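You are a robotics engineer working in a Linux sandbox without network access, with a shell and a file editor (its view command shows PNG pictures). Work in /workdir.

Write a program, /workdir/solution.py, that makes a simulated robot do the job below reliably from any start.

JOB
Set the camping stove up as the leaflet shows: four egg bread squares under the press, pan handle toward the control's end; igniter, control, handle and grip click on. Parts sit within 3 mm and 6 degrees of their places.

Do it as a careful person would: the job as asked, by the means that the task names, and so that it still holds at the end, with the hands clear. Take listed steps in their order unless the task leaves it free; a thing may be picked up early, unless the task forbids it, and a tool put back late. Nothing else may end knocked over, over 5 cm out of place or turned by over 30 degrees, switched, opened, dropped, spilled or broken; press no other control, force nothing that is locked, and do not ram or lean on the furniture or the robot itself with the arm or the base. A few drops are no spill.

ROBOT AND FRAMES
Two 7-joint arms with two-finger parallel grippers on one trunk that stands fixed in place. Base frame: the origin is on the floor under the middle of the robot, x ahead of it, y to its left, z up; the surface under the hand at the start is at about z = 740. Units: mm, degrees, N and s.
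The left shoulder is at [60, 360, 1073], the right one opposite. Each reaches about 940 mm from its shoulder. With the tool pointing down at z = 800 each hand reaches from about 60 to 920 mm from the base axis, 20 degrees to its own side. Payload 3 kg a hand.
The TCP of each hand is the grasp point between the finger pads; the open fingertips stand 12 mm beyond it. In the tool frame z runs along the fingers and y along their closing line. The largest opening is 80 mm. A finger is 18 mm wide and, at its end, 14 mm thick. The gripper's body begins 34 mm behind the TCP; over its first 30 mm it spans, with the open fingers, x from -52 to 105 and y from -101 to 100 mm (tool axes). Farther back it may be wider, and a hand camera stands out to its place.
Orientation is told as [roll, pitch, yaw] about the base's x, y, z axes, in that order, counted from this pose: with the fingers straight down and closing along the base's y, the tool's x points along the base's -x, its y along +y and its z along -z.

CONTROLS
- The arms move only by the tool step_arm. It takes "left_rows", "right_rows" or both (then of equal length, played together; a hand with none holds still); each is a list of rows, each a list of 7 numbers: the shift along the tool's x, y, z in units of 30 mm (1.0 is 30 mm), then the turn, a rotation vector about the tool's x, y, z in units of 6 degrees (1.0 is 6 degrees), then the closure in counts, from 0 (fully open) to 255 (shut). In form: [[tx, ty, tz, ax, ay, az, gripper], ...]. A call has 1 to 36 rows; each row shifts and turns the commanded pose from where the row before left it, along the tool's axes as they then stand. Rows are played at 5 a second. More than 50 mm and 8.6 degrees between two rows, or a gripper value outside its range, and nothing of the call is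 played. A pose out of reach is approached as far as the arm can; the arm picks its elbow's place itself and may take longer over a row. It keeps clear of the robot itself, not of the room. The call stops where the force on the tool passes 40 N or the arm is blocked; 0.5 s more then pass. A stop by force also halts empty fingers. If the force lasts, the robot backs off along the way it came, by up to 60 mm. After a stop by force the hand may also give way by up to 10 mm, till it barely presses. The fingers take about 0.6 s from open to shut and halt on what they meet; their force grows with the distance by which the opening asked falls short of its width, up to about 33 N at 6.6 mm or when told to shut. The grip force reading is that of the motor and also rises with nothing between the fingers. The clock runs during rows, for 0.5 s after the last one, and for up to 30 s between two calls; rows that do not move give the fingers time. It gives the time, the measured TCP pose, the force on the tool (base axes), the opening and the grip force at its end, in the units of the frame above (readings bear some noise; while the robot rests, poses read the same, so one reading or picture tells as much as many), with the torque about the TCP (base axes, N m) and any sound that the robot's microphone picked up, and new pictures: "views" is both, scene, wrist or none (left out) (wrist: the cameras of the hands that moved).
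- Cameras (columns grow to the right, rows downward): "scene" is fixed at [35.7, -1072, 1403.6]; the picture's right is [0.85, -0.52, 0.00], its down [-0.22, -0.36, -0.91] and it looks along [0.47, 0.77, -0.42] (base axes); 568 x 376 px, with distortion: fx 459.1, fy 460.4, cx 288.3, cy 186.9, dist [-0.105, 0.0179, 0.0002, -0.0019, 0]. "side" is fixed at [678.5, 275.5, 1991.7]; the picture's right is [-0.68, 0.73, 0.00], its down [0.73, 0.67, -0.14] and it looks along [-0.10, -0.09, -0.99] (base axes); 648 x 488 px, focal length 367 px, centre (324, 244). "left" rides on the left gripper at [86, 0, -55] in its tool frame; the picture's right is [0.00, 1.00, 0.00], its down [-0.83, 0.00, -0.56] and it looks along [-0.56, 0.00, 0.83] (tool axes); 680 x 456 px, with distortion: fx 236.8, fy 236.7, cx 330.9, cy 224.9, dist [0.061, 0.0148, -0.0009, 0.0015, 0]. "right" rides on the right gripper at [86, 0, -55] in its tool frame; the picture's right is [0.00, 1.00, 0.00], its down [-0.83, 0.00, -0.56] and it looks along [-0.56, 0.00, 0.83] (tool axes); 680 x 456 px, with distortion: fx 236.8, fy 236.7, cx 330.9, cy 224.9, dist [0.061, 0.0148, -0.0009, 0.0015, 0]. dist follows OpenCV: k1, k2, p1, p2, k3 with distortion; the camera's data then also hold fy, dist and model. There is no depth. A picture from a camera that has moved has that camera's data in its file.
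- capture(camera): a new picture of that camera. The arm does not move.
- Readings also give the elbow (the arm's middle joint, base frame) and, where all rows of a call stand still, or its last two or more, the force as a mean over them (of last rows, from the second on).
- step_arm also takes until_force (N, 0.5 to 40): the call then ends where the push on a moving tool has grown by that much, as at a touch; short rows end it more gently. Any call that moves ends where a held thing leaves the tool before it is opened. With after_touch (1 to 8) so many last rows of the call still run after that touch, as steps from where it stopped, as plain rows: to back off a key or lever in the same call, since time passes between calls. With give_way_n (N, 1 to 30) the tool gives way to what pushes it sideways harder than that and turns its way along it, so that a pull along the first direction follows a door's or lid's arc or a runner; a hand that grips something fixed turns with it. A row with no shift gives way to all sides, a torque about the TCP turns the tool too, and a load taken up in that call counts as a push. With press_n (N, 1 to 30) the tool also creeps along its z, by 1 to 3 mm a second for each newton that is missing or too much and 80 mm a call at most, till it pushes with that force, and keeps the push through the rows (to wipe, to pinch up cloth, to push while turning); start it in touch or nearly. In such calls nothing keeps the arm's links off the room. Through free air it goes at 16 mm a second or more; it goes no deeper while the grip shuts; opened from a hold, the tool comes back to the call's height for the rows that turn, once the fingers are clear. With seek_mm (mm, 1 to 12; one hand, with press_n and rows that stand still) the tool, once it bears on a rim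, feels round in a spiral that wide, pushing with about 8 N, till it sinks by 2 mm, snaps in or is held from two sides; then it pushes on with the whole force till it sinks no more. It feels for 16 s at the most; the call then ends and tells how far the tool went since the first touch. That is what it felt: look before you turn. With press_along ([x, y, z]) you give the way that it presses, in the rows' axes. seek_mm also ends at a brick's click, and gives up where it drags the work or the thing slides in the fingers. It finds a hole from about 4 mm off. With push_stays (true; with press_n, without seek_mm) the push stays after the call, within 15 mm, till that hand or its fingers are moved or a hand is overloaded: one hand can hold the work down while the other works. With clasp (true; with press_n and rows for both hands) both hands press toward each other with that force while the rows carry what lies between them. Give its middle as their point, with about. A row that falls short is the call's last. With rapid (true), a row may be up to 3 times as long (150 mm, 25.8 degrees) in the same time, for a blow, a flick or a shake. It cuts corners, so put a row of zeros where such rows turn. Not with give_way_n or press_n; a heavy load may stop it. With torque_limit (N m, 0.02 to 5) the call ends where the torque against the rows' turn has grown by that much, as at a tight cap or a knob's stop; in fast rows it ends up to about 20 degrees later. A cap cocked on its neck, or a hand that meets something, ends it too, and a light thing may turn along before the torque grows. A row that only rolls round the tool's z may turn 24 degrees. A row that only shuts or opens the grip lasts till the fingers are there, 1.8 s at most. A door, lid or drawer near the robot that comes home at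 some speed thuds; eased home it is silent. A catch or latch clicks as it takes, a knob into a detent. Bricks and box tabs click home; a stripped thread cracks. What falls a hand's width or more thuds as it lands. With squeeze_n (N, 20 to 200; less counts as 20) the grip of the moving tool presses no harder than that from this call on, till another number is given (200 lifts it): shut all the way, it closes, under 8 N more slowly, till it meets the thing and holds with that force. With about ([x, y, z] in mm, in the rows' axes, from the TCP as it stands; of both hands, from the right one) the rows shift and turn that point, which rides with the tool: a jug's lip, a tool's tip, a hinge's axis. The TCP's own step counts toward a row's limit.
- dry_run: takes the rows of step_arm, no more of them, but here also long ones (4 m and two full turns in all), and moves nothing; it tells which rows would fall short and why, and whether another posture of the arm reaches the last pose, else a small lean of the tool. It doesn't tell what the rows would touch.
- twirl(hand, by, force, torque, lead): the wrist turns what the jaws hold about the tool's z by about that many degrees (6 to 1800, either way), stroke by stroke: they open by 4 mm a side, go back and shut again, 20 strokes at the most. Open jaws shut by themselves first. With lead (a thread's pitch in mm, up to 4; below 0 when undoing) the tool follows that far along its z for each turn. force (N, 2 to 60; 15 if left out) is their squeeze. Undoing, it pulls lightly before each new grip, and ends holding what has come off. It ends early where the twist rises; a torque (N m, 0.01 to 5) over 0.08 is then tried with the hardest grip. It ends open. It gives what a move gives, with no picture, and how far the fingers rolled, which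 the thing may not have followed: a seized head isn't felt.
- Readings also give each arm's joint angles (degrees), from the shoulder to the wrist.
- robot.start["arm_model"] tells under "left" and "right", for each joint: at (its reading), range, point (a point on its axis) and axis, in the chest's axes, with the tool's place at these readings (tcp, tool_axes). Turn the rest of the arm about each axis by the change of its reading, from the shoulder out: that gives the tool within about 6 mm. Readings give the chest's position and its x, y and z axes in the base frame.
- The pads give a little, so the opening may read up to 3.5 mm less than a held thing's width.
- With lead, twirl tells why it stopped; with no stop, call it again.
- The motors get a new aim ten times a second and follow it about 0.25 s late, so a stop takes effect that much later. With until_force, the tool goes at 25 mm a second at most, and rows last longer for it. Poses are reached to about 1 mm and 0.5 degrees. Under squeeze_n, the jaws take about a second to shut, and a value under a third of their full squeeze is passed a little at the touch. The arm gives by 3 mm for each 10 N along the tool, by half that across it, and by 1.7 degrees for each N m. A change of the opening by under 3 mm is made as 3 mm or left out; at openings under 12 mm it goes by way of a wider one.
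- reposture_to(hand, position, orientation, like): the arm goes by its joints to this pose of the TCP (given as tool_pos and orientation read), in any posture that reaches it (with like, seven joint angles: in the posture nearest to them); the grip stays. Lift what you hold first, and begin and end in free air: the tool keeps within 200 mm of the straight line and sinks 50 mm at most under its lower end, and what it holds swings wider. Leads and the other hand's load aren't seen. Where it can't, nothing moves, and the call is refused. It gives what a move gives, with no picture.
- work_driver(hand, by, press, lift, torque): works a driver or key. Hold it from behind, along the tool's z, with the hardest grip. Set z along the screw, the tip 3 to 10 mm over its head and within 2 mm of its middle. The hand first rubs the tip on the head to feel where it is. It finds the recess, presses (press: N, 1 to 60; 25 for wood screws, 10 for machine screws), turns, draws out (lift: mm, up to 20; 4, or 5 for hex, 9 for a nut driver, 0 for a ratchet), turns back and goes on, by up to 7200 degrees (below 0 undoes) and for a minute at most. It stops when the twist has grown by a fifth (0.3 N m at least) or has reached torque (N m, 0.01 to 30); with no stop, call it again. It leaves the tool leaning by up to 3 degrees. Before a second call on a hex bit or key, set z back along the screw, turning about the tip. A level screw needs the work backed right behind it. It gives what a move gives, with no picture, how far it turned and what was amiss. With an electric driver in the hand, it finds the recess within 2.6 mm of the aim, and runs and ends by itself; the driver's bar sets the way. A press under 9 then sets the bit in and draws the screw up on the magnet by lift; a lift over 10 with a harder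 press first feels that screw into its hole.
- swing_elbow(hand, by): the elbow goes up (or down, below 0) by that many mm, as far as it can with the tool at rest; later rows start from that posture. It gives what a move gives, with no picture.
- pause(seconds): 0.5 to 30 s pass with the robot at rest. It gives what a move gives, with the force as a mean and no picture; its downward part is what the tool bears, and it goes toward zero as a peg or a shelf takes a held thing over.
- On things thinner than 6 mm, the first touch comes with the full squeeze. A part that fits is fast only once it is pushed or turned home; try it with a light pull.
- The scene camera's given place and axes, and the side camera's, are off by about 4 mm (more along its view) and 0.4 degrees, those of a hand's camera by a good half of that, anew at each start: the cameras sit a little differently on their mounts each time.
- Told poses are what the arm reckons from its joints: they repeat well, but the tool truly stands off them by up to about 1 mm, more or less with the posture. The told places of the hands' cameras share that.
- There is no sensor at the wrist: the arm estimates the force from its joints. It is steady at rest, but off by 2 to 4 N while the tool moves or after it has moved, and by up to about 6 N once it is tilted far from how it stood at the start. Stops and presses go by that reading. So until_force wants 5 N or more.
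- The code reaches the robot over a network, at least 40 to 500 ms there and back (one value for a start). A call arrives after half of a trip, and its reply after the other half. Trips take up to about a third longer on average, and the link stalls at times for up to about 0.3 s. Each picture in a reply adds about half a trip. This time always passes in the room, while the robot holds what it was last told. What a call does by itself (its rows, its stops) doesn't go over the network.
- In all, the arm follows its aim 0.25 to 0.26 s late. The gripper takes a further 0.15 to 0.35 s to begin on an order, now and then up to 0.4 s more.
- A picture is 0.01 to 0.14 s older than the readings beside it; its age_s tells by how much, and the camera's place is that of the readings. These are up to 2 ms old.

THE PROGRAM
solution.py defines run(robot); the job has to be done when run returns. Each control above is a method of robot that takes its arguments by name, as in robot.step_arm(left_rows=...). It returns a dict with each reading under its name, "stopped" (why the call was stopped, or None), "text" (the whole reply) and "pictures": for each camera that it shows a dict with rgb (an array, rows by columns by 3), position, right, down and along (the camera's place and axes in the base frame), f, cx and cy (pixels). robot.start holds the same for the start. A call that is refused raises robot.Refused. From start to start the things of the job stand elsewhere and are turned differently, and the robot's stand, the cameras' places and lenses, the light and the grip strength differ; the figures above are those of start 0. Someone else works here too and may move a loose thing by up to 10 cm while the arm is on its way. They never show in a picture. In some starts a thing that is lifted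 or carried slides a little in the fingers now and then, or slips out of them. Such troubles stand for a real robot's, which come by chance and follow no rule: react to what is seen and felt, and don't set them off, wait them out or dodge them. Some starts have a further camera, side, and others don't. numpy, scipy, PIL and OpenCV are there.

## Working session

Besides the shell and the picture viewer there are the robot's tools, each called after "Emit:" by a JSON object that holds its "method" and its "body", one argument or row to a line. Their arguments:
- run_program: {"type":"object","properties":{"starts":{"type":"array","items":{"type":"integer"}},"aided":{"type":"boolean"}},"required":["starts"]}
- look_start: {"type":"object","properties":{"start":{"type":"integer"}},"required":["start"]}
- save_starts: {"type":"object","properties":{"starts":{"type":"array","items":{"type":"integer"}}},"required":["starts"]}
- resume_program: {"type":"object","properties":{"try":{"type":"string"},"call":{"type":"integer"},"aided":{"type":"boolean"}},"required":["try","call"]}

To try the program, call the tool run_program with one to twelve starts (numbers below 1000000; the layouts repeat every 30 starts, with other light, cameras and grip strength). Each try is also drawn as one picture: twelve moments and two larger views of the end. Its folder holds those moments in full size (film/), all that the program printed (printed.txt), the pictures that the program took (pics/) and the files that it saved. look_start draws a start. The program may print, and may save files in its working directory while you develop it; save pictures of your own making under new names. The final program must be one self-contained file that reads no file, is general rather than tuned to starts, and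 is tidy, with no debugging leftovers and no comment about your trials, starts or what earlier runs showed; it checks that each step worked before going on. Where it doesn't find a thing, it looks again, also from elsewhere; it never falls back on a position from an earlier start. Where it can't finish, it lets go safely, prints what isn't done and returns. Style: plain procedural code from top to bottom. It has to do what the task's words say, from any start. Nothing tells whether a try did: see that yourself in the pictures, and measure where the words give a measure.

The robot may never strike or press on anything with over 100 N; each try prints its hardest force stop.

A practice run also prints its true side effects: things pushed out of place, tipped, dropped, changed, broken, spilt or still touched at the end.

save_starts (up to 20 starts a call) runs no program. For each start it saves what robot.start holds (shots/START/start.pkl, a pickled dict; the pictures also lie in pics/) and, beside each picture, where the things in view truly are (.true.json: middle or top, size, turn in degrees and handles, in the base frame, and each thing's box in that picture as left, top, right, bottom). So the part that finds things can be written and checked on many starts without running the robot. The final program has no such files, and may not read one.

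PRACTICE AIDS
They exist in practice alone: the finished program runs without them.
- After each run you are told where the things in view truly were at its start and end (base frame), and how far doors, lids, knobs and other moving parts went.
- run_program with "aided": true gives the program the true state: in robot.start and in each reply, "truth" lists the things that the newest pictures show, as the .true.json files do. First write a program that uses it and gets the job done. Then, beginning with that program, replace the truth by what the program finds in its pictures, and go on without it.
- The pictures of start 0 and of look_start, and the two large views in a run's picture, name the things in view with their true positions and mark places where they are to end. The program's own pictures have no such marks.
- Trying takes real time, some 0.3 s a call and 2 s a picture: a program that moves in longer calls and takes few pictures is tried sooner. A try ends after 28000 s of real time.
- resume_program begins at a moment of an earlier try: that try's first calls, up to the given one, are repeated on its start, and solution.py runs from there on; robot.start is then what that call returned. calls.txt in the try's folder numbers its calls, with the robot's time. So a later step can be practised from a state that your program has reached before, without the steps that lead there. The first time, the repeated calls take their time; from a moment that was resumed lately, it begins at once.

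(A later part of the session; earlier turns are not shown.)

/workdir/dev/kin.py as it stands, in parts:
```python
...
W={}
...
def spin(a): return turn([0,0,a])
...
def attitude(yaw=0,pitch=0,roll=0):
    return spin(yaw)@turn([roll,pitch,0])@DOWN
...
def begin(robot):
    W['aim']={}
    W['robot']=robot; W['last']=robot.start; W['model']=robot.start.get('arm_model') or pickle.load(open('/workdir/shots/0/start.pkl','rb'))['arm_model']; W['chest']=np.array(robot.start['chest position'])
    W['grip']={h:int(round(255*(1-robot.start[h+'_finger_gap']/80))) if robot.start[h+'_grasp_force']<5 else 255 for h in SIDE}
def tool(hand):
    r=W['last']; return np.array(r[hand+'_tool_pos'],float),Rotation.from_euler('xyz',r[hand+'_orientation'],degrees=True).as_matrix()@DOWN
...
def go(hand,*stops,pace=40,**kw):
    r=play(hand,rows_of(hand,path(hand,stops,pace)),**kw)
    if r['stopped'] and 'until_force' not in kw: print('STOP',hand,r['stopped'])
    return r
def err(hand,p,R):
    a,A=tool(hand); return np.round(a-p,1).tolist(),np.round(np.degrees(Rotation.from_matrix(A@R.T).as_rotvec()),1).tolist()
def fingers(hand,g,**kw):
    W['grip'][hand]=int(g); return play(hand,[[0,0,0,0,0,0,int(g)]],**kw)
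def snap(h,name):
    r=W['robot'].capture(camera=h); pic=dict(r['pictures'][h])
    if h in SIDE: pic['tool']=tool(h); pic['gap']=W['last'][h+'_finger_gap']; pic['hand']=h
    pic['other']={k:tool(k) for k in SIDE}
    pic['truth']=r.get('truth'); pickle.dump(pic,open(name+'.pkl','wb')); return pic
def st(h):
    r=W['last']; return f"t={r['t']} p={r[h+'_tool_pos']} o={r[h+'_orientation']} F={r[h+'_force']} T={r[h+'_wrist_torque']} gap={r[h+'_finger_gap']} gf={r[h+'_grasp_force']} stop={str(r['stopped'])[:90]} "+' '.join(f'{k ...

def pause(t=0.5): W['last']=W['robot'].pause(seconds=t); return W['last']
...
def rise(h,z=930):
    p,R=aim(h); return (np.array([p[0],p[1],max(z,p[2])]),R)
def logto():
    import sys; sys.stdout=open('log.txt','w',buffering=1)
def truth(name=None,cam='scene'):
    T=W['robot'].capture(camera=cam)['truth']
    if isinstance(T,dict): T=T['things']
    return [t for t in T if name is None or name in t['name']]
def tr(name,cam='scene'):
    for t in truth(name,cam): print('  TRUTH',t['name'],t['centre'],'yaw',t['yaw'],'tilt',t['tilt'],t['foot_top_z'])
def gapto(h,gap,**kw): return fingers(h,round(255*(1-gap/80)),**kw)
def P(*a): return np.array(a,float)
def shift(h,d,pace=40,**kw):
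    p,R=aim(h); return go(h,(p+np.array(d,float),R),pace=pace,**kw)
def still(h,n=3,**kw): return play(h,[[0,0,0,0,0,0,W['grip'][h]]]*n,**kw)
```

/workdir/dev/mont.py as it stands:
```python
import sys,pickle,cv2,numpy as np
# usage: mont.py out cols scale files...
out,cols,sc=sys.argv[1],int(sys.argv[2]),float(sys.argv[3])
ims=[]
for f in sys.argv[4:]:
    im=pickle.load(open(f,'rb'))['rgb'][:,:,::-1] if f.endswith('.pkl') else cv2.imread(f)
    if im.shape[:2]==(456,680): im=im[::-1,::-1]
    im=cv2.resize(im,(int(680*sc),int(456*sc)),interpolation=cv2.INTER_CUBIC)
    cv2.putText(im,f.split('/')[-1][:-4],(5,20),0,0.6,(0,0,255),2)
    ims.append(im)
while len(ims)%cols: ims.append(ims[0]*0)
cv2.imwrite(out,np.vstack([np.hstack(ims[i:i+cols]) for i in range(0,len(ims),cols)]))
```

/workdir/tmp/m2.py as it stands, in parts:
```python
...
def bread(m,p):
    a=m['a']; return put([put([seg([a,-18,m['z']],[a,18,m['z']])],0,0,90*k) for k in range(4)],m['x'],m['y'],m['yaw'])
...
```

View /workdir/tmp/a.png

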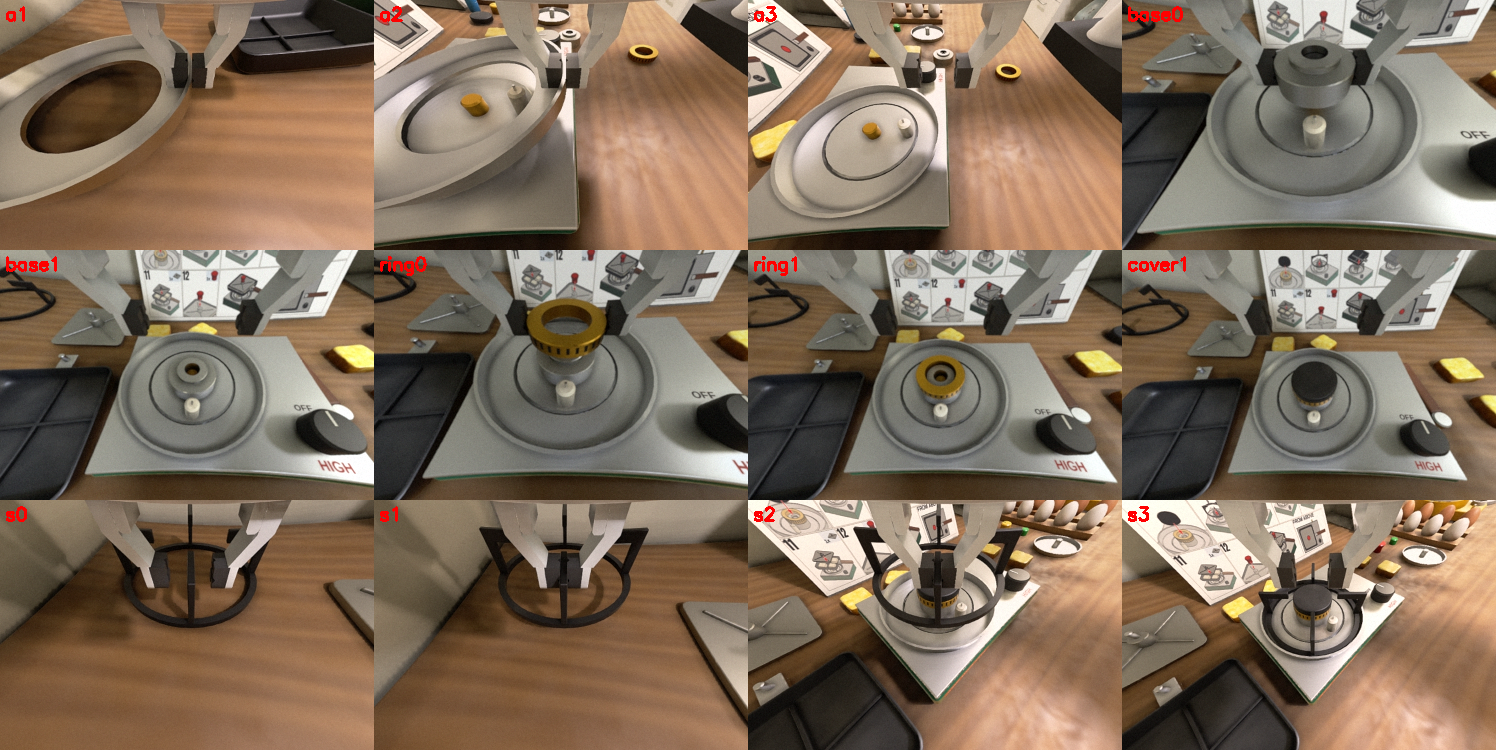

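```bash
cd /workdir
cat dev/kin.py > solution.py; cat >> solution.py <<'E'
def run(robot):
    logto(); begin(robot)
    syaw=-90; S=P(641,-40,0)-spin(syaw)@[0,7,0]
    at=lambda x,y,z:S+spin(syaw)@[x,y,0]+[0,0,z]
    B=at(-30,0,0)
    h='left'; psi=4; s=1; a=12; R=attitude(psi,0,-s*a); off=spin(psi)@[0,s*77.5,0]
    c=P(601.5,191.8,740+19.5)+off; gapto(h,24)
    go(h,rise(h,950),(c+[0,0,120],R),(c-30*R[:,2],R)); go(h,(c,R),pace=4,until_force=6); pause(); print(st(h)); snap(h,'a0'); fingers(h,255); print(st(h)); tr('pan',h)
    shift(h,[0,0,30],pace=10); pause(); print(st(h)); tr('pan',h); snap(h,'a1')
    psi=-90; R=attitude(psi,0,-s*a); off=spin(psi)@[0,s*77.5,0]; t=B+off+[0,0,848+19.5]
    go(h,rise(h,930),(t+[0,0,70],R),(t+[0,0,20],R)); pause(); print(st(h)); tr('pan',h); snap(h,'a2')
    go(h,(t-[0,0,3],R),pace=4,until_force=6); print(st(h),t); tr('pan',h); gapto(h,24); shift(h,-40*R[:,2]); shift(h,[0,0,40]); tr('pan',h); snap(h,'a3'); tr('stand',h)
    go(h,rise(h,990),(P(450,380,1000),attitude(0)))
    h='right'; R=attitude(7); H=P(666,-201,0)-spin(7)@[51.5,0,0]; c=H+spin(7)@[24,0,0]+[0,0,740+14]
    gapto(h,44); go(h,(c+[0,0,220],R),(c+[0,0,25],R)); go(h,(c,R),pace=5,until_force=6); fingers(h,255); print(st(h)); tr('handle',h); snap(h,'h0')
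    g=truth('pan','scene')[0]; peg=P(*g['centre'][:2],0)+spin(g['yaw'])@[83.5,0,0]
    R=attitude(-90); t=peg+spin(-90)@[24,0,0]+[0,0,848+23.5+14]
    go(h,rise(h,950),(t+[0,0,70],R),(t+[0,0,18],R)); pause(); print(st(h)); tr('handle',h); snap(h,'h1')
    go(h,(t-[0,0,3],R),pace=2,until_force=5); print(st(h),t); tr('handle',h); tr('pan',h); snap(h,'h2'); snap('scene','h3')
E
```

```text
(no output)
```

Emit:
{"method": "resume_program", "body": {
  "try": "010_start1",
  "call": 170,
  "aided": true
}}

```text
start 1: the program ran to its end; ended at 297 s after 40 calls; force stops 0; side effects: none; picture: runs/011_start1/film.png
truly, at the start (base frame, mm): camping stove middle [641.0, -40.0, 778.0], turned -90.0 degrees; drip bowl middle [463.0, 401.0, 747.0], turned 14.0 degrees; burner base middle [546.0, -285.0, 751.0], turned -77.0 degrees; flame ring middle [390.0, -220.0, 745.0], turned -130.0 degrees; flame cover middle [786.0, -394.0, 747.0], turned 81.0 degrees; pot stand middle [894.0, 412.0, 763.0], turned -130.0 degrees; griddle pan middle [618.0, 193.0, 756.0], turned 4.0 degrees; egg bread square middle [787.0, 62.0, 749.0], turned -87.0 degrees; egg bread square middle [790.0, -33.0, 749.0], turned 45.0 degrees; egg bread square middle [632.0, -304.0, 749.0], turned -89.0 degrees; egg bread square middle [713.0, -289.0, 749.0], turned -84.0 degrees; bread press middle [823.0, 204.0, 757.0], turned -91.0 degrees; igniter middle [450.0, -25.0, 747.0], turned -151.0 degrees; gas control middle [407.0, -119.0, 750.0], turned 45.0 degrees; griddle handle middle [666.0, -201.0, 748.0], turned 7.0 degrees; press grip middle [712.0, -387.0, 753.0], turned 111.0 degrees
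truly, at the end (base frame, mm): camping stove middle [641.0, -40.0, 778.0], turned -90.0 degrees; drip bowl middle [634.0, -9.0, 805.0], turned -77.0 degrees; burner base middle [635.0, -10.0, 813.0], turned -77.0 degrees; flame ring middle [393.0, -216.0, 745.0], turned -128.0 degrees; flame cover middle [786.0, -394.0, 747.0], turned 81.0 degrees; pot stand middle [633.0, -8.0, 824.0], turned -179.0 degrees; griddle pan middle [630.0, -42.0, 864.0], turned -87.0 degrees; egg bread square middle [787.0, 62.0, 749.0], turned -87.0 degrees; egg bread square middle [790.0, -33.0, 749.0], turned 45.0 degrees; egg bread square middle [632.0, -304.0, 749.0], turned -89.0 degrees; egg bread square middle [713.0, -289.0, 749.0], turned -84.0 degrees; bread press middle [823.0, 204.0, 757.0], turned -91.0 degrees; igniter middle [594.0, -10.0, 814.0], turned -63.0 degrees; gas control middle [578.0, -128.0, 809.0], turned -88.0 degrees; griddle handle middle [666.0, -201.0, 748.0], turned 7.0 degrees; press grip middle [712.0, -387.0, 753.0], turned 111.0 degrees
```

```bash
cd /workdir; cat runs/011_start1/log.txt; cd runs/011_start1; python3 ../../dev/mont.py ../../tmp/a.png 4 0.55 a?.pkl h?.pkl; tail -22 calls.txt | tr '\n' ';'
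```

```text
t=252.2 p=[596.8, 269.1, 759.0] o=[-12.1, 0.0, 3.7] F=[-0.7, -1.5, 0.1] T=[0.06, -0.06, -0.09] gap=23.7 gf=0.0 stop=None 
t=253.9 p=[596.8, 269.2, 759.8] o=[-11.5, -0.1, 3.7] F=[-1.3, 0.6, 4.3] T=[0.36, 0.34, -0.19] gap=3.0 gf=38.9 stop=None 
  TRUTH griddle pan [618.0, 193.0, 760.0] yaw 4.0 tilt 3 [740.0, 781.0]
t=257.1 p=[597.3, 269.1, 788.8] o=[-11.8, -0.1, 3.7] F=[-0.7, -1.1, -4.1] T=[0.46, -0.08, -0.15] gap=3.0 gf=38.1 stop=None 
  TRUTH griddle pan [618.0, 193.0, 789.0] yaw 3.0 tilt 3 [768.0, 811.0]
t=263.6 p=[712.3, -10.4, 887.8] o=[-11.9, -0.2, -89.8] F=[-0.5, -1.7, -5.3] T=[0.25, -0.25, -0.24] gap=3.0 gf=39.6 stop=None 
  TRUTH griddle pan [635.0, -26.0, 889.0] yaw -90.0 tilt 3 [868.0, 909.0]
t=266.6 p=[712.9, -11.3, 866.5] o=[-11.9, 0.0, -90.3] F=[-1.1, -1.3, -2.9] T=[0.18, -0.49, -0.22] gap=3.0 gf=38.9 stop=stopped in row 6 (left hand): the force on the tool changed by as much as was asked; the c  [711.5 -10.  867.5]
  TRUTH griddle pan [636.0, -26.0, 867.0] yaw -90.0 tilt 3 [846.0, 888.0]
  TRUTH griddle pan [632.0, -26.0, 864.0] yaw -90.0 tilt 0 [848.0, 881.0]
  TRUTH pot stand [633.0, -10.0, 824.0] yaw 180.0 tilt 0 [801.0, 848.0]
t=284.9 p=[641.7, -204.5, 784.1] o=[2.8, -0.7, 6.7] F=[-2.3, -3.7, 2.8] T=[0.43, -0.29, -0.13] gap=0.0 gf=29.1 stop=None 
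  TRUTH griddle handle [666.0, -201.0, 748.0] yaw 7.0 tilt 0 [740.0, 757.0]
t=292.0 p=[635.1, -163.1, 902.8] o=[0.0, -1.2, -90.1] F=[-0.6, 3.1, 1.1] T=[-0.27, -0.03, 0.05] gap=0.0 gf=28.7 stop=None 
  TRUTH griddle handle [666.0, -201.0, 748.0] yaw 7.0 tilt 0 [740.0, 757.0]
t=295.7 p=[636.6, -168.0, 882.7] o=[0.0, 0.0, -90.0] F=[-1.2, 2.0, 0.1] T=[-0.16, 0.02, -0.01] gap=0.0 gf=29.3 stop=None  [ 636.37005235 -167.38556615  885.5       ]
  TRUTH griddle handle [666.0, -201.0, 748.0] yaw 7.0 tilt 0 [740.0, 757.0]
  TRUTH griddle pan [630.0, -42.0, 864.0] yaw -87.0 tilt 0 [848.0, 881.0]
189 269.4 s step_arm;190 270.7 s step_arm;191 270.9 s capture;192 271.2 s capture;193 271.6 s capture;194 275.9 s step_arm;195 277.2 s step_arm;196 281.9 s step_arm;197 283.1 s step_arm;198 284.9 s step_arm;199 285.2 s capture;200 285.6 s capture;201 285.9 s capture;202 290.8 s step_arm;203 292.0 s pause;204 292.2 s capture;205 292.6 s capture;206 295.7 s step_arm;207 295.9 s capture;208 296.3 s capture;209 296.6 s capture;210 297.0 s capture;
```

View /workdir/tmp/a.png

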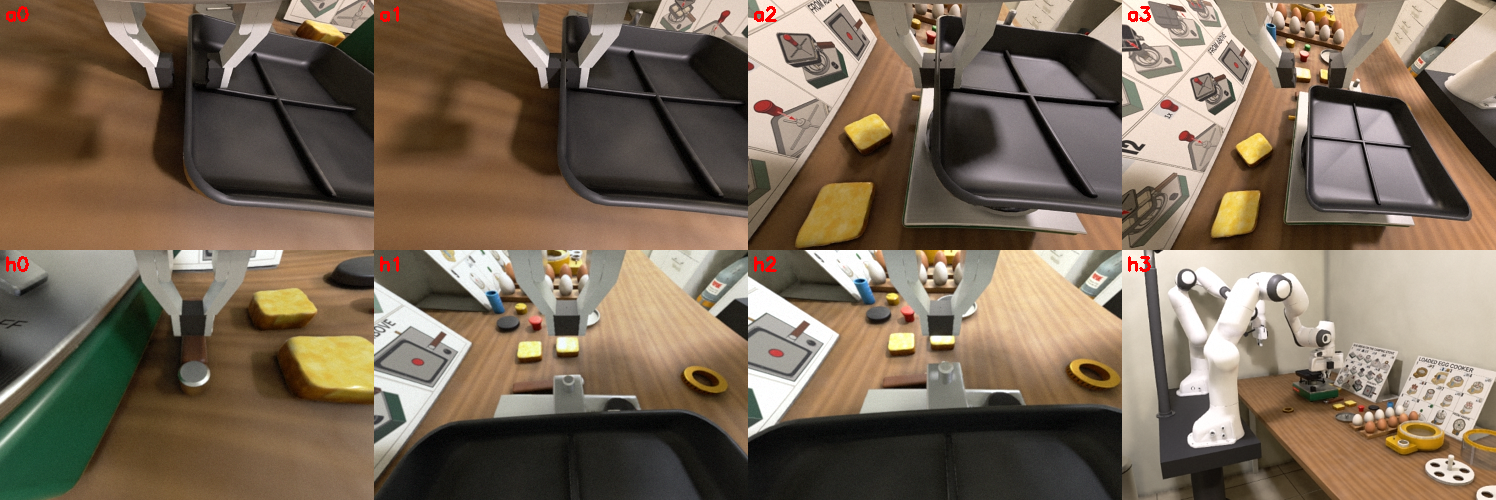

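```bash
cd /workdir
cat dev/kin.py > solution.py; cat >> solution.py <<'E'
def run(robot):
    logto(); begin(robot)
    syaw=-90
    h='left'; go(h,rise(h,990),(P(450,380,1000),attitude(0)))
    h='right'; R=attitude(7,0,10); H=P(666,-201,0)-spin(7)@[51.5,0,0]; c=H+spin(7)@[85,0,0]+[0,0,740+11]-9*R[:,2]
    gapto(h,40); go(h,(c-200*R[:,2],R),(c-40*R[:,2],R)); go(h,(c,R),pace=5,until_force=6); print(st(h),c); fingers(h,255); print(st(h)); tr('handle',h); snap(h,'h0')
    shift(h,[0,-30,60],pace=15); tr('handle',h); snap(h,'h1')
    R=attitude(45,0,0); t=P(500,-280,760)
    go(h,(t+[0,0,100],R),(t+[0,0,12],R)); tr('handle',h); go(h,(t-[0,0,5],R),pace=3,until_force=5); print(st(h)); gapto(h,44); shift(h,[0,0,80]); tr('handle',h)
    g=truth('handle',h)[0]; c=P(*g['centre'][:2],740+14)-spin(g['yaw'])@[51.5,0,0]; R=attitude(g['yaw']+180)
    go(h,(c+[0,0,80],R),(c+[0,0,25],R)); go(h,(c,R),pace=5,until_force=6); fingers(h,255); print(st(h)); tr('handle',h); snap(h,'h2')
    go(h,rise(h,950))
    g=truth('pan','scene')[0]; print(g); M=P(*g['centre'][:2],0)-spin(g['yaw'])@[16.5,0,0]; peg=M+spin(g['yaw'])@[100,0,0]
    k='left'; R=attitude(g['yaw']); t=M+spin(g['yaw'])@[-45,0,0]+[0,0,848+4+12]; gapto(k,24)
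    go(k,(t+[0,0,120],R),(t+[0,0,15],R)); go(k,(t-[0,0,5],R),pace=3,until_force=5); print(st(k),t); still(k,5,press_n=18,push_stays=True); print(st(k)); tr('pan',k)
    R=attitude(g['yaw']+180); t=peg+[0,0,848+23.5+14]
    go(h,(t+[0,0,70],R),(t+[0,0,18],R)); pause(); print(st(h)); print(st(k)); tr('handle',h); snap(h,'h3')
    go(h,(t-[0,0,3],R),pace=2,until_force=6); print(st(h),t); tr('handle',h); tr('pan',h); snap(h,'h4'); snap('scene','h5')
    still(h,5,press_n=25); print(st(h)); print(st(k)); tr('handle',h); tr('pan',h)
    gapto(h,44); shift(h,[0,0,70]); snap(h,'h6'); shift(k,[0,0,70]); snap(k,'h7'); tr('handle',k); tr('pan',k); tr('stand',k)
E
```

```text
(no output)
```

Emit:
{"method": "resume_program", "body": {
  "try": "011_start1",
  "call": 193,
  "aided": true
}}

```text
start 1: the program ran to its end; ended at 337 s after 49 calls; force stops 2, the hardest at 118 N; side effects: none; picture: runs/012_start1/film.png
truly, at the start (base frame, mm): camping stove middle [641.0, -40.0, 778.0], turned -90.0 degrees; drip bowl middle [463.0, 401.0, 747.0], turned 14.0 degrees; burner base middle [546.0, -285.0, 751.0], turned -77.0 degrees; flame ring middle [390.0, -220.0, 745.0], turned -130.0 degrees; flame cover middle [786.0, -394.0, 747.0], turned 81.0 degrees; pot stand middle [894.0, 412.0, 763.0], turned -130.0 degrees; griddle pan middle [618.0, 193.0, 756.0], turned 4.0 degrees; egg bread square middle [787.0, 62.0, 749.0], turned -87.0 degrees; egg bread square middle [790.0, -33.0, 749.0], turned 45.0 degrees; egg bread square middle [632.0, -304.0, 749.0], turned -89.0 degrees; egg bread square middle [713.0, -289.0, 749.0], turned -84.0 degrees; bread press middle [823.0, 204.0, 757.0], turned -91.0 degrees; igniter middle [450.0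, -25.0, 747.0], turned -151.0 degrees; gas control middle [407.0, -119.0, 750.0], turned 45.0 degrees; griddle handle middle [666.0, -201.0, 748.0], turned 7.0 degrees; press grip middle [712.0, -387.0, 753.0], turned 111.0 degrees
truly, at the end (base frame, mm): camping stove middle [641.0, -40.0, 778.0], turned -90.0 degrees; drip bowl middle [634.0, -10.0, 805.0], turned -77.0 degrees; burner base middle [551.0, -282.0, 751.0], turned -72.0 degrees; flame ring middle [390.0, -220.0, 745.0], turned -130.0 degrees; flame cover middle [786.0, -394.0, 747.0], turned 81.0 degrees; pot stand middle [633.0, -10.0, 824.0], turned 180.0 degrees; griddle pan middle [630.0, -26.0, 864.0], turned -90.0 degrees; egg bread square middle [787.0, 62.0, 749.0], turned -87.0 degrees; egg bread square middle [790.0, -33.0, 749.0], turned 45.0 degrees; egg bread square middle [632.0, -304.0, 749.0], turned -89.0 degrees; egg bread square middle [713.0, -289.0, 749.0], turned -84.0 degrees; bread press middle [823.0, 204.0, 757.0], turned -91.0 degrees; igniter middle [594.0, -10.0, 814.0], turned -63.0 degrees; gas control middle [578.0, -128.0, 809.0], turned -88.0 degrees; griddle handle middle [471.0, -302.0, 748.0], turned 43.0 degrees; press grip middle [712.0, -387.0, 753.0], turned 111.0 degrees
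```

```bash
cd /workdir; cat runs/012_start1/log.txt; cd runs/012_start1; python3 ../../dev/mont.py ../../tmp/a.png 4 0.55 h?.pkl; tail -1 calls.txt
```

```text
t=284.7 p=[699.1, -200.5, 765.8] o=[9.9, -0.1, 6.9] F=[-0.9, 0.2, 1.9] T=[0.01, -0.33, -0.13] gap=39.6 gf=0.2 stop=stopped in row 9 (right hand): the force on the tool changed by as much as was asked; the   [ 699.44075758 -198.46856147  759.86326978]
t=286.0 p=[699.1, -200.5, 765.7] o=[9.8, -0.1, 6.9] F=[-1.4, 0.7, 1.4] T=[0.0, -0.36, -0.13] gap=21.0 gf=38.8 stop=None 
  TRUTH griddle handle [666.0, -202.0, 749.0] yaw 7.0 tilt 2 [740.0, 758.0]
  TRUTH griddle handle [665.0, -233.0, 808.0] yaw 7.0 tilt 2 [799.0, 818.0]
  TRUTH griddle handle [477.0, -304.0, 757.0] yaw 45.0 tilt 9 [739.0, 775.0]
t=293.3 p=[499.5, -280.8, 776.9] o=[0.0, 0.1, 45.0] F=[0.5, 2.1, 1.8] T=[-0.15, 0.33, -0.27] gap=21.0 gf=39.0 stop=stopped in row 2 (right hand): the force on the tool changed by as much as was asked; the  
  TRUTH griddle handle [471.0, -302.0, 748.0] yaw 43.0 tilt 0 [740.0, 757.0]
t=304.9 p=[435.2, -331.9, 822.5] o=[1.5, -0.8, -145.7] F=[0.7, 1.9, -0.1] T=[-0.05, 0.25, -0.07] gap=0.0 gf=28.4 stop=None 
  TRUTH griddle handle [471.0, -302.0, 748.0] yaw 43.0 tilt 0 [740.0, 757.0]
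{'name': 'griddle pan', 'centre': [629.0, -26.0, 864.0], 'size': [193.0, 160.0, 33.0], 'yaw': -90.0, 'tilt': 0, 'foot_top_z': [848.0, 881.0]}
t=314.5 p=[628.6, 34.7, 863.6] o=[0.1, 0.2, -89.7] F=[1.5, 0.0, 0.2] T=[0.08, 0.25, -0.15] gap=24.0 gf=0.1 stop=stopped in row 7 (left hand): the force on the tool changed by as much as was asked; the c  [629.   35.5 864. ]
t=316.3 p=[629.1, 34.6, 863.4] o=[0.0, 0.1, -89.8] F=[-4.6, 3.9, 19.5] T=[0.14, 0.54, -0.15] gap=24.3 gf=1.9 stop=None 
  TRUTH griddle pan [630.0, -26.0, 864.0] yaw -90.0 tilt 0 [848.0, 881.0]
t=323.6 p=[628.8, -109.6, 904.0] o=[-0.2, -0.1, 90.1] F=[-0.8, 2.0, 1.8] T=[-0.18, -0.07, 0.09] gap=0.0 gf=27.7 stop=None 
t=323.6 p=[629.3, 34.5, 863.3] o=[0.0, 0.1, -89.8] F=[-1.7, 2.0, 17.0] T=[0.17, 0.48, -0.18] gap=24.3 gf=1.6 stop=None 
  TRUTH griddle handle [471.0, -302.0, 748.0] yaw 43.0 tilt 0 [740.0, 757.0]
t=326.8 p=[628.6, -109.6, 893.2] o=[-0.2, -0.1, 90.1] F=[-1.0, 2.9, 0.9] T=[-0.22, -0.16, 0.08] gap=0.0 gf=28.1 stop=stopped in row 9 (right hand): the force on the tool changed by as much as was asked; the   [ 629.  -109.5  885.5]
  TRUTH griddle handle [471.0, -302.0, 748.0] yaw 43.0 tilt 0 [740.0, 757.0]
  TRUTH griddle pan [630.0, -26.0, 864.0] yaw -90.0 tilt 0 [848.0, 881.0]
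t=330.1 p=[628.9, -109.9, 893.1] o=[-0.6, -0.1, 90.1] F=[-7.5, -2.3, 25.3] T=[-0.27, -0.11, 0.07] gap=0.0 gf=28.2 stop=None 
t=330.1 p=[629.4, 34.5, 863.3] o=[0.0, 0.0, -89.8] F=[-0.2, 1.4, 17.9] T=[0.2, 0.5, -0.21] gap=24.3 gf=1.6 stop=None 
  TRUTH griddle handle [471.0, -302.0, 748.0] yaw 43.0 tilt 0 [740.0, 757.0]
  TRUTH griddle pan [630.0, -26.0, 864.0] yaw -90.0 tilt 0 [848.0, 881.0]
  TRUTH griddle handle [471.0, -302.0, 748.0] yaw 43.0 tilt 0 [740.0, 757.0]
  TRUTH griddle pan [630.0, -26.0, 864.0] yaw -90.0 tilt 0 [848.0, 881.0]
  TRUTH pot stand [633.0, -10.0, 824.0] yaw 180.0 tilt 0 [801.0, 848.0]
242 337.1 s capture
```

View /workdir/tmp/a.png

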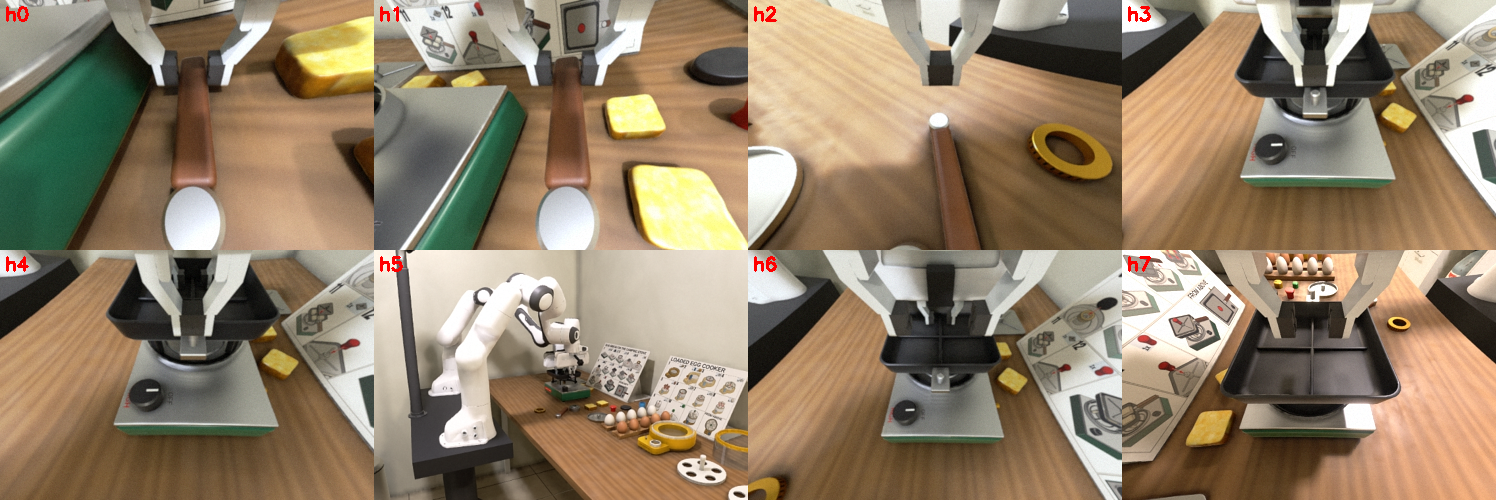

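```bash
cd /workdir
cat dev/kin.py > solution.py; cat >> solution.py <<'E'
def run(robot):
    logto(); begin(robot)
    h='left'; go(h,rise(h,990),(P(450,380,1000),attitude(0)))
    h='right'; R=attitude(7,0,12); H=P(666,-201,0)-spin(7)@[51.5,0,0]; c=H+spin(7)@[75,0,0]+[0,0,740+12]-9*R[:,2]
    gapto(h,40); go(h,(c-200*R[:,2],R),(c-40*R[:,2],R)); go(h,(c,R),pace=5,until_force=6); fingers(h,255); print(st(h))
    shift(h,[0,-30,60],pace=15)
    R=attitude(-45,0,0); t=P(480,-330,760)
    go(h,(t+[0,0,100],R),(t+[0,0,18],R)); go(h,(t-[0,0,5],R),pace=3,until_force=5); gapto(h,44); shift(h,[0,0,80]); tr('handle',h)
    g=truth('handle',h)[0]; c=P(*g['centre'][:2],740+14)-spin(g['yaw'])@[51.5,0,0]; R=attitude(g['yaw']+180)
    go(h,(c+[0,0,80],R),(c+[0,0,25],R)); go(h,(c,R),pace=5,until_force=6); fingers(h,255); print(st(h)); tr('handle',h); snap(h,'h2')
    go(h,rise(h,950))
    g=truth('pan','scene')[0]; yaw=g['yaw']; M=P(*g['centre'][:2],0)-spin(yaw)@[16.5,0,0]; peg=M+spin(yaw)@[100,0,0]
    k='left'; R=attitude(yaw); t=M+spin(yaw)@[-45,0,0]+[0,0,848+4+12]; gapto(k,24)
    go(k,(t+[0,0,120],R),(t+[0,0,15],R)); go(k,(t-[0,0,5],R),pace=3,until_force=5); still(k,5,press_n=18,push_stays=True); tr('pan',k)
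    R=attitude(yaw+180); t=peg+[0,0,848+23.5+14]
    go(h,(t+[0,0,70],R),(t+[0,0,18],R)); pause(); print(st(h)); tr('handle',h); snap(h,'h3')
    go(h,(t-[0,0,3],R),pace=2,until_force=6); print(st(h),t); tr('handle',h); tr('pan',h)
    still(h,5,press_n=25); print(st(h)); tr('handle',h); tr('pan',h)
    gapto(h,44); shift(h,[0,0,70]); shift(k,[0,0,70]); snap(k,'h7'); tr('handle',k); tr('pan',k)
    go(k,rise(k,990),(P(450,380,1000),attitude(0)))
    g=truth('pan','scene')[0]; yaw=g['yaw']; M=P(*g['centre'][:2],0)-spin(yaw)@[16.5,0,0]
    for i,(c,psi,gap,sx,sy) in enumerate([(P(632,-304,0),1,47.5,1,1),(P(713,-289,0),6,46,1,-1),(P(790,-33,0),45,44,-1,1),(P(787,62,0),93,0,-1,-1)]):
        R=attitude(psi); c[2]=740+12+(5 if i<2 else 11.5); dz=c[2]-740; gapto(h,62)
        if i>=2: break
        go(h,rise(h,960),(c+[0,0,220],R),(c+[0,0,25],R)); go(h,(c,R),pace=5,until_force=6); print(st(h)); gapto(h,gap); print(st(h)); pause(); print(st(h)); snap(h,f'b{i}')
        R=attitude(yaw+180); t=M+spin(yaw)@[sx*37.7,sy*33,0]+[0,0,852+dz]
        go(h,rise(h,950),(t+[0,0,70],R),(t+[0,0,28],R)); pause(); print(st(h)); tr('egg',h); snap(h,f'c{i}')
        go(h,(t-[0,0,1],R),pace=3,until_force=5); print(st(h),t); gapto(h,53); shift(h,[0,0,30],pace=10); tr('egg',h); gapto(h,80)
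        u=spin(yaw)@[0,sy,0]; t=M+spin(yaw)@[sx*37.7,0,0]+[0,0,852+12+7]
        go(h,(t+u*46+[0,0,30],R),(t+u*46,R),(t+u*53.3,R),(t+u*53.3,R),(t+u*53.3,R),(t+u*50,R),(t+u*50+[0,0,50],R),pace=4); tr('egg',h); tr('pan',h); snap(h,f'd{i}')
    c=P(786,-394,0)
E
```

```text
(no output)
```

Emit:
{"method": "resume_program", "body": {
  "try": "011_start1",
  "call": 193,
  "aided": true
}}

```text
start 1: the program ran to its end; ended at 404 s after 81 calls; force stops 0; side effects: none; picture: runs/013_start1/film.png
truly, at the start (base frame, mm): camping stove middle [641.0, -40.0, 778.0], turned -90.0 degrees; drip bowl middle [463.0, 401.0, 747.0], turned 14.0 degrees; burner base middle [546.0, -285.0, 751.0], turned -77.0 degrees; flame ring middle [390.0, -220.0, 745.0], turned -130.0 degrees; flame cover middle [786.0, -394.0, 747.0], turned 81.0 degrees; pot stand middle [894.0, 412.0, 763.0], turned -130.0 degrees; griddle pan middle [618.0, 193.0, 756.0], turned 4.0 degrees; egg bread square middle [787.0, 62.0, 749.0], turned -87.0 degrees; egg bread square middle [790.0, -33.0, 749.0], turned 45.0 degrees; egg bread square middle [632.0, -304.0, 749.0], turned -89.0 degrees; egg bread square middle [713.0, -289.0, 749.0], turned -84.0 degrees; bread press middle [823.0, 204.0, 757.0], turned -91.0 degrees; igniter middle [450.0, -25.0, 747.0], turned -151.0 degrees; gas control middle [407.0, -119.0, 750.0], turned 45.0 degrees; griddle handle middle [666.0, -201.0, 748.0], turned 7.0 degrees; press grip middle [712.0, -387.0, 753.0], turned 111.0 degrees
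truly, at the end (base frame, mm): camping stove middle [641.0, -40.0, 778.0], turned -90.0 degrees; drip bowl middle [634.0, -10.0, 805.0], turned -77.0 degrees; burner base middle [549.0, -282.0, 751.0], turned -72.0 degrees; flame ring middle [390.0, -220.0, 745.0], turned -130.0 degrees; flame cover middle [786.0, -394.0, 747.0], turned 81.0 degrees; pot stand middle [633.0, -10.0, 824.0], turned 180.0 degrees; griddle pan middle [630.0, -26.0, 864.0], turned -90.0 degrees; egg bread square middle [787.0, 62.0, 749.0], turned -87.0 degrees; egg bread square middle [790.0, -33.0, 749.0], turned 45.0 degrees; egg bread square middle [667.0, -43.0, 861.0], turned 2.0 degrees; egg bread square middle [592.0, -48.0, 861.0], turned 0.0 degrees; bread press middle [823.0, 204.0, 757.0], turned -91.0 degrees; igniter middle [594.0, -10.0, 814.0], turned -63.0 degrees; gas control middle [578.0, -128.0, 809.0], turned -88.0 degrees; griddle handle middle [581.0, -317.0, 752.0], turned 60.0 degrees; press grip middle [712.0, -387.0, 753.0], turned 111.0 degrees
```

```bash
cd /workdir; cat runs/013_start1/log.txt | grep -v "749.0\]"; cd runs/013_start1; python3 ../../dev/mont.py ../../tmp/a.png 4 0.55 h[237].pkl b0.pkl c0.pkl d0.pkl c1.pkl d1.pkl; tail -1 calls.txt
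```

```text
t=285.7 p=[689.2, -201.4, 762.3] o=[11.7, -0.2, 6.9] F=[-0.6, -0.5, 3.5] T=[-0.2, -0.23, -0.13] gap=21.6 gf=39.2 stop=None 
  TRUTH griddle handle [467.0, -311.0, 748.0] yaw -43.0 tilt 0 [740.0, 757.0]
t=305.4 p=[429.0, -275.7, 752.8] o=[0.2, -0.1, 136.5] F=[-0.1, 1.3, -0.1] T=[0.0, 0.08, -0.07] gap=22.5 gf=39.4 stop=None 
  TRUTH griddle pan [629.0, -26.0, 864.0] yaw -90.0 tilt 0 [848.0, 881.0]
t=322.9 p=[630.8, -112.0, 902.0] o=[0.1, -0.1, 89.7] F=[-0.7, 2.5, -0.5] T=[-0.17, 0.12, 0.02] gap=22.5 gf=38.9 stop=None 
  TRUTH griddle handle [631.0, -164.0, 898.0] yaw -90.0 tilt 0 [889.0, 906.0]
t=325.7 p=[630.9, -112.3, 893.7] o=[0.1, -0.1, 89.7] F=[-0.8, 2.9, 0.8] T=[-0.21, -0.12, 0.15] gap=22.5 gf=39.1 stop=stopped in row 7 (right hand): the force on the tool changed by as much as was asked; the   [ 629.  -109.5  885.5]
  TRUTH griddle handle [631.0, -164.0, 889.0] yaw -90.0 tilt 0 [881.0, 898.0]
  TRUTH griddle pan [630.0, -26.0, 864.0] yaw -90.0 tilt 0 [848.0, 881.0]
t=328.1 p=[631.1, -112.2, 893.6] o=[0.0, -0.2, 89.8] F=[-7.1, -1.6, 23.5] T=[-0.15, 0.13, 0.2] gap=22.5 gf=38.6 stop=None 
  TRUTH griddle handle [631.0, -164.0, 889.0] yaw -90.0 tilt 0 [881.0, 898.0]
  TRUTH griddle pan [630.0, -26.0, 864.0] yaw -90.0 tilt 0 [848.0, 881.0]
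  TRUTH griddle handle [581.0, -317.0, 752.0] yaw 60.0 tilt 90 [739.0, 764.0]
  TRUTH griddle pan [630.0, -26.0, 864.0] yaw -90.0 tilt 0 [848.0, 881.0]
t=346.5 p=[630.4, -304.5, 757.6] o=[-0.2, 0.0, 1.1] F=[-1.6, 2.5, 1.1] T=[-0.26, -0.06, -0.1] gap=61.5 gf=0.0 stop=None 
t=348.1 p=[630.3, -304.5, 757.7] o=[-0.2, 0.0, 1.1] F=[-1.4, 2.5, 1.6] T=[-0.28, -0.08, -0.09] gap=46.2 gf=1.4 stop=None 
t=349.3 p=[630.3, -304.5, 757.7] o=[-0.2, 0.0, 1.1] F=[-1.5, 2.5, 1.6] T=[-0.26, -0.07, -0.1] gap=46.2 gf=1.0 stop=None 
t=355.4 p=[661.8, -46.2, 897.1] o=[0.3, 0.3, 90.0] F=[-2.5, 2.1, -0.6] T=[-0.12, -0.18, -0.34] gap=46.2 gf=0.9 stop=None 
  TRUTH egg bread square [661.0, -36.0, 888.0] yaw 5.0 tilt 1 [879.0, 898.0]
t=359.2 p=[661.9, -47.0, 869.4] o=[0.3, 0.3, 90.0] F=[-1.8, -0.1, 0.9] T=[-0.12, -0.22, 0.02] gap=46.2 gf=1.5 stop=stopped in row 10 (right hand): the force on the tool changed by as much as was asked; the  [663.  -47.2 869. ]
  TRUTH egg bread square [662.0, -36.0, 864.0] yaw 3.0 tilt 6 [852.0, 875.0]
  TRUTH egg bread square [668.0, -36.0, 864.0] yaw 3.0 tilt 6 [852.0, 875.0]
  TRUTH griddle pan [630.0, -26.0, 864.0] yaw -90.0 tilt 0 [848.0, 881.0]
t=378.6 p=[712.9, -289.6, 755.7] o=[0.2, -0.4, 6.0] F=[-1.2, 2.5, 0.1] T=[-0.16, -0.13, 0.0] gap=62.1 gf=0.0 stop=None 
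t=379.8 p=[713.0, -289.6, 756.0] o=[0.2, -0.4, 6.0] F=[-0.9, 2.5, 0.5] T=[-0.15, -0.11, -0.01] gap=46.5 gf=2.3 stop=None 
t=381.0 p=[712.9, -289.6, 755.9] o=[0.2, -0.4, 6.0] F=[-1.0, 2.6, 0.7] T=[-0.16, -0.12, -0.01] gap=46.2 gf=1.2 stop=None 
t=387.4 p=[596.8, -47.5, 896.0] o=[-0.2, 0.0, 90.0] F=[-0.4, 2.8, -0.9] T=[-0.34, -0.05, -0.08] gap=46.5 gf=1.2 stop=None 
  TRUTH egg bread square [668.0, -36.0, 864.0] yaw 3.0 tilt 6 [852.0, 875.0]
  TRUTH egg bread square [597.0, -47.0, 889.0] yaw 0.0 tilt 1 [880.0, 898.0]
t=391.1 p=[596.3, -48.0, 869.0] o=[-0.2, 0.1, 90.0] F=[-2.0, 1.5, 2.0] T=[0.01, 0.06, 0.11] gap=46.8 gf=2.9 stop=stopped in row 10 (right hand): the force on the tool changed by as much as was asked; the  [597.  -47.2 869. ]
  TRUTH egg bread square [667.0, -43.0, 861.0] yaw 2.0 tilt 0 [852.0, 870.0]
  TRUTH egg bread square [596.0, -48.0, 861.0] yaw 0.0 tilt 0 [852.0, 870.0]
  TRUTH egg bread square [667.0, -43.0, 861.0] yaw 2.0 tilt 0 [852.0, 870.0]
  TRUTH egg bread square [592.0, -48.0, 861.0] yaw 0.0 tilt 0 [852.0, 870.0]
  TRUTH griddle pan [630.0, -26.0, 864.0] yaw -90.0 tilt 0 [848.0, 881.0]
274 404.4 s step_arm
```

View /workdir/tmp/a.png

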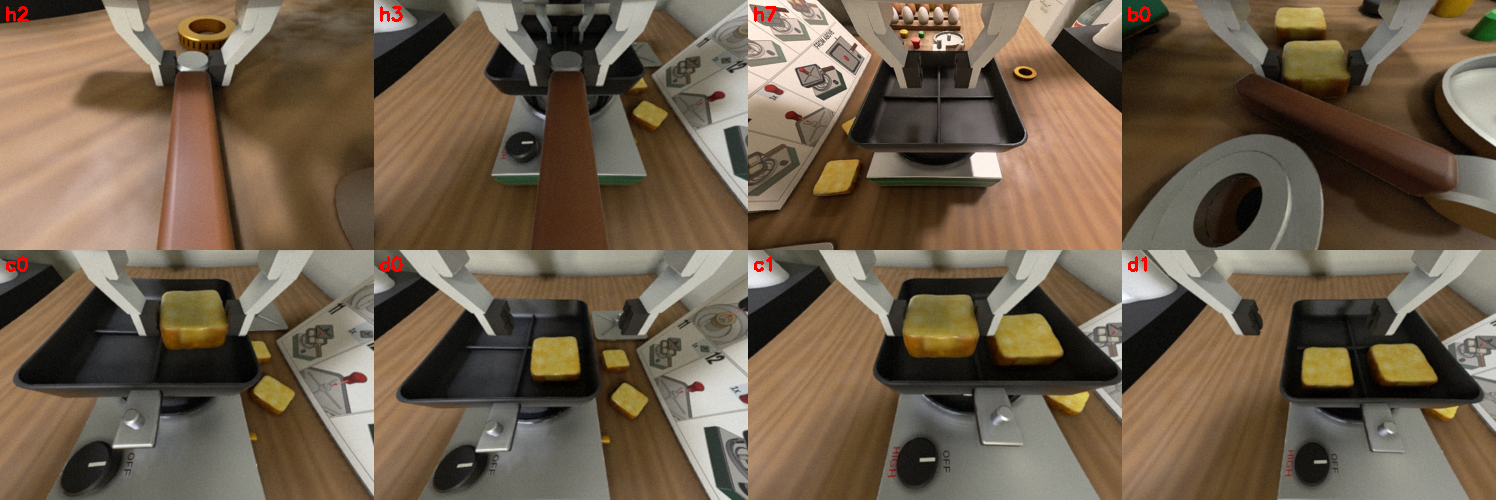

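```bash
cd /workdir
cat >> dev/kin.py <<'E'
def settle(h,p,R,n=4,tol=0.3):
    log=[]
    for _ in range(n):
        a,A=tool(h); e=np.linalg.norm(a-p); w=np.degrees(Rotation.from_matrix(A.T@R).as_rotvec()); log.append((round(e,2),round(np.linalg.norm(w),2)))
        if e<tol and np.linalg.norm(w)<.25: break
        W['aim'].pop(h,None); go(h,(p,R)); 
    W['aim'][h]=p,R
    return log
E
cat dev/kin.py > solution.py; cat >> solution.py <<'E'
def run(robot):
    logto(); begin(robot); h='right'
    go('left',(P(450,380,1000),attitude(0)))
    syaw=-90; S=P(641,-40,0)-spin(syaw)@[0,7,0]
    at=lambda x,y,z:S+spin(syaw)@[x,y,0]+[0,0,z]
    def grab(c,R,gap):
        gapto(h,gap); go(h,rise(h,880),(c+[0,0,120],R),(c+[0,0,30],R)); print('settle',settle(h,c+[0,0,30],R)); go(h,(c,R),pace=8); print(err(h,c,R)); fingers(h,255); print(st(h)); go(h,rise(h,880))
    def probe(t,R,name,offs,up):
        go(h,(t+[0,0,70],R),(t+[0,0,up],R))
        for d in offs:
            q=t+[d[0],d[1],0]; go(h,(q+[0,0,up],R)); s=settle(h,q+[0,0,up],R); go(h,(q-[0,0,1],R),pace=3,until_force=6); print(name,d,s,err(h,q,R),W['last'][h+'_force'],truth(name,h)[0]['centre']); shift(h,[0,0,up])
    def seek(t,R,name,d,up):
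        q=t+[d[0],d[1],0]; go(h,(q+[0,0,up],R)); settle(h,q+[0,0,up],R); go(h,(q-[0,0,1],R),pace=3,until_force=6); print(err(h,t,R))
        r=still(h,3,press_n=20,seek_mm=5); print('SEEK',name,err(h,t,R),st(h)); tr(name,h)
    R=attitude(60); grab(P(407,-119,755),R,60)
    R=attitude(-75); t=at(88,-55,799+15)
    probe(t,R,'control',[(1,0),(2,0),(-1,0),(-2,0),(0,1),(0,2),(0,-1),(0,-2)],15); seek(t,R,'control',(2.5,2),15)
    gapto(h,60); shift(h,[0,0,60]); tr('control',h)
    B=at(-30,0,0); R=attitude(0)
    for name,c,z1,up in(('base',P(546,-285,740+15),802+15,17),('ring',P(390,-220,740+13.2),820+13.2,9),('cover',P(786,-394,740+15),826+15,9)):
        grab(c,R,72); t=B+[0,0,z1]
        probe(t,R,name,[(0,1),(0,2),(0,3),(0,-1),(0,-2),(0,-3)],up); seek(t,R,name,(2.5,2),up); gapto(h,66); shift(h,[0,0,60]); tr(name,h)
    tr('stove',h)
    c=P(632,-304,758); grab(c,attitude(1),62); go(h,(c+[0,0,2],attitude(1))); print(st(h)); gapto(h,70); shift(h,[0,0,50]); snap(h,'bread')
E
```

```text
(no output)
```

Emit:
{"method": "run_program", "body": {
  "starts": [31],
  "aided": true
}}

```text
start 31: the program ran to its end; ended at 312 s after 304 calls; force stops 0; side effects: camp bread2 broken; picture: runs/014_start31/film.png
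truly, at the start (base frame, mm): camping stove middle [641.0, -40.0, 778.0], turned -91.0 degrees; drip bowl middle [464.0, 401.0, 747.0], turned 14.0 degrees; burner base middle [546.0, -285.0, 751.0], turned -77.0 degrees; flame ring middle [390.0, -220.0, 745.0], turned -131.0 degrees; flame cover middle [785.0, -395.0, 747.0], turned 81.0 degrees; pot stand middle [894.0, 412.0, 763.0], turned -130.0 degrees; griddle pan middle [618.0, 193.0, 756.0], turned 4.0 degrees; egg bread square middle [787.0, 62.0, 749.0], turned -87.0 degrees; egg bread square middle [790.0, -33.0, 749.0], turned 45.0 degrees; egg bread square middle [632.0, -304.0, 749.0], turned -89.0 degrees; egg bread square middle [713.0, -289.0, 749.0], turned -84.0 degrees; bread press middle [823.0, 203.0, 757.0], turned -91.0 degrees; igniter middle [450.0, -25.0, 747.0], turned -151.0 degrees; gas control middle [406.0, -119.0, 750.0], turned 45.0 degrees; griddle handle middle [666.0, -202.0, 748.0], turned 7.0 degrees; press grip middle [712.0, -387.0, 753.0], turned 111.0 degrees
truly, at the end (base frame, mm): camping stove middle [641.0, -41.0, 778.0], turned -90.0 degrees; drip bowl middle [464.0, 401.0, 747.0], turned 14.0 degrees; burner base middle [634.0, -11.0, 813.0], turned -73.0 degrees; flame ring middle [634.0, -12.0, 825.0], turned -124.0 degrees; flame cover middle [633.0, -12.0, 833.0], turned 82.0 degrees; pot stand middle [894.0, 412.0, 763.0], turned -130.0 degrees; griddle pan middle [618.0, 193.0, 756.0], turned 4.0 degrees; egg bread square middle [787.0, 62.0, 749.0], turned -87.0 degrees; egg bread square middle [790.0, -33.0, 749.0], turned 45.0 degrees; egg bread square middle [632.0, -304.0, 749.0], turned -89.0 degrees; egg bread square middle [713.0, -289.0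, 749.0], turned -84.0 degrees; bread press middle [823.0, 203.0, 757.0], turned -91.0 degrees; igniter middle [450.0, -25.0, 747.0], turned -151.0 degrees; gas control middle [578.0, -128.0, 809.0], turned -90.0 degrees; griddle handle middle [666.0, -202.0, 748.0], turned 7.0 degrees; press grip middle [712.0, -387.0, 753.0], turned 111.0 degrees
```

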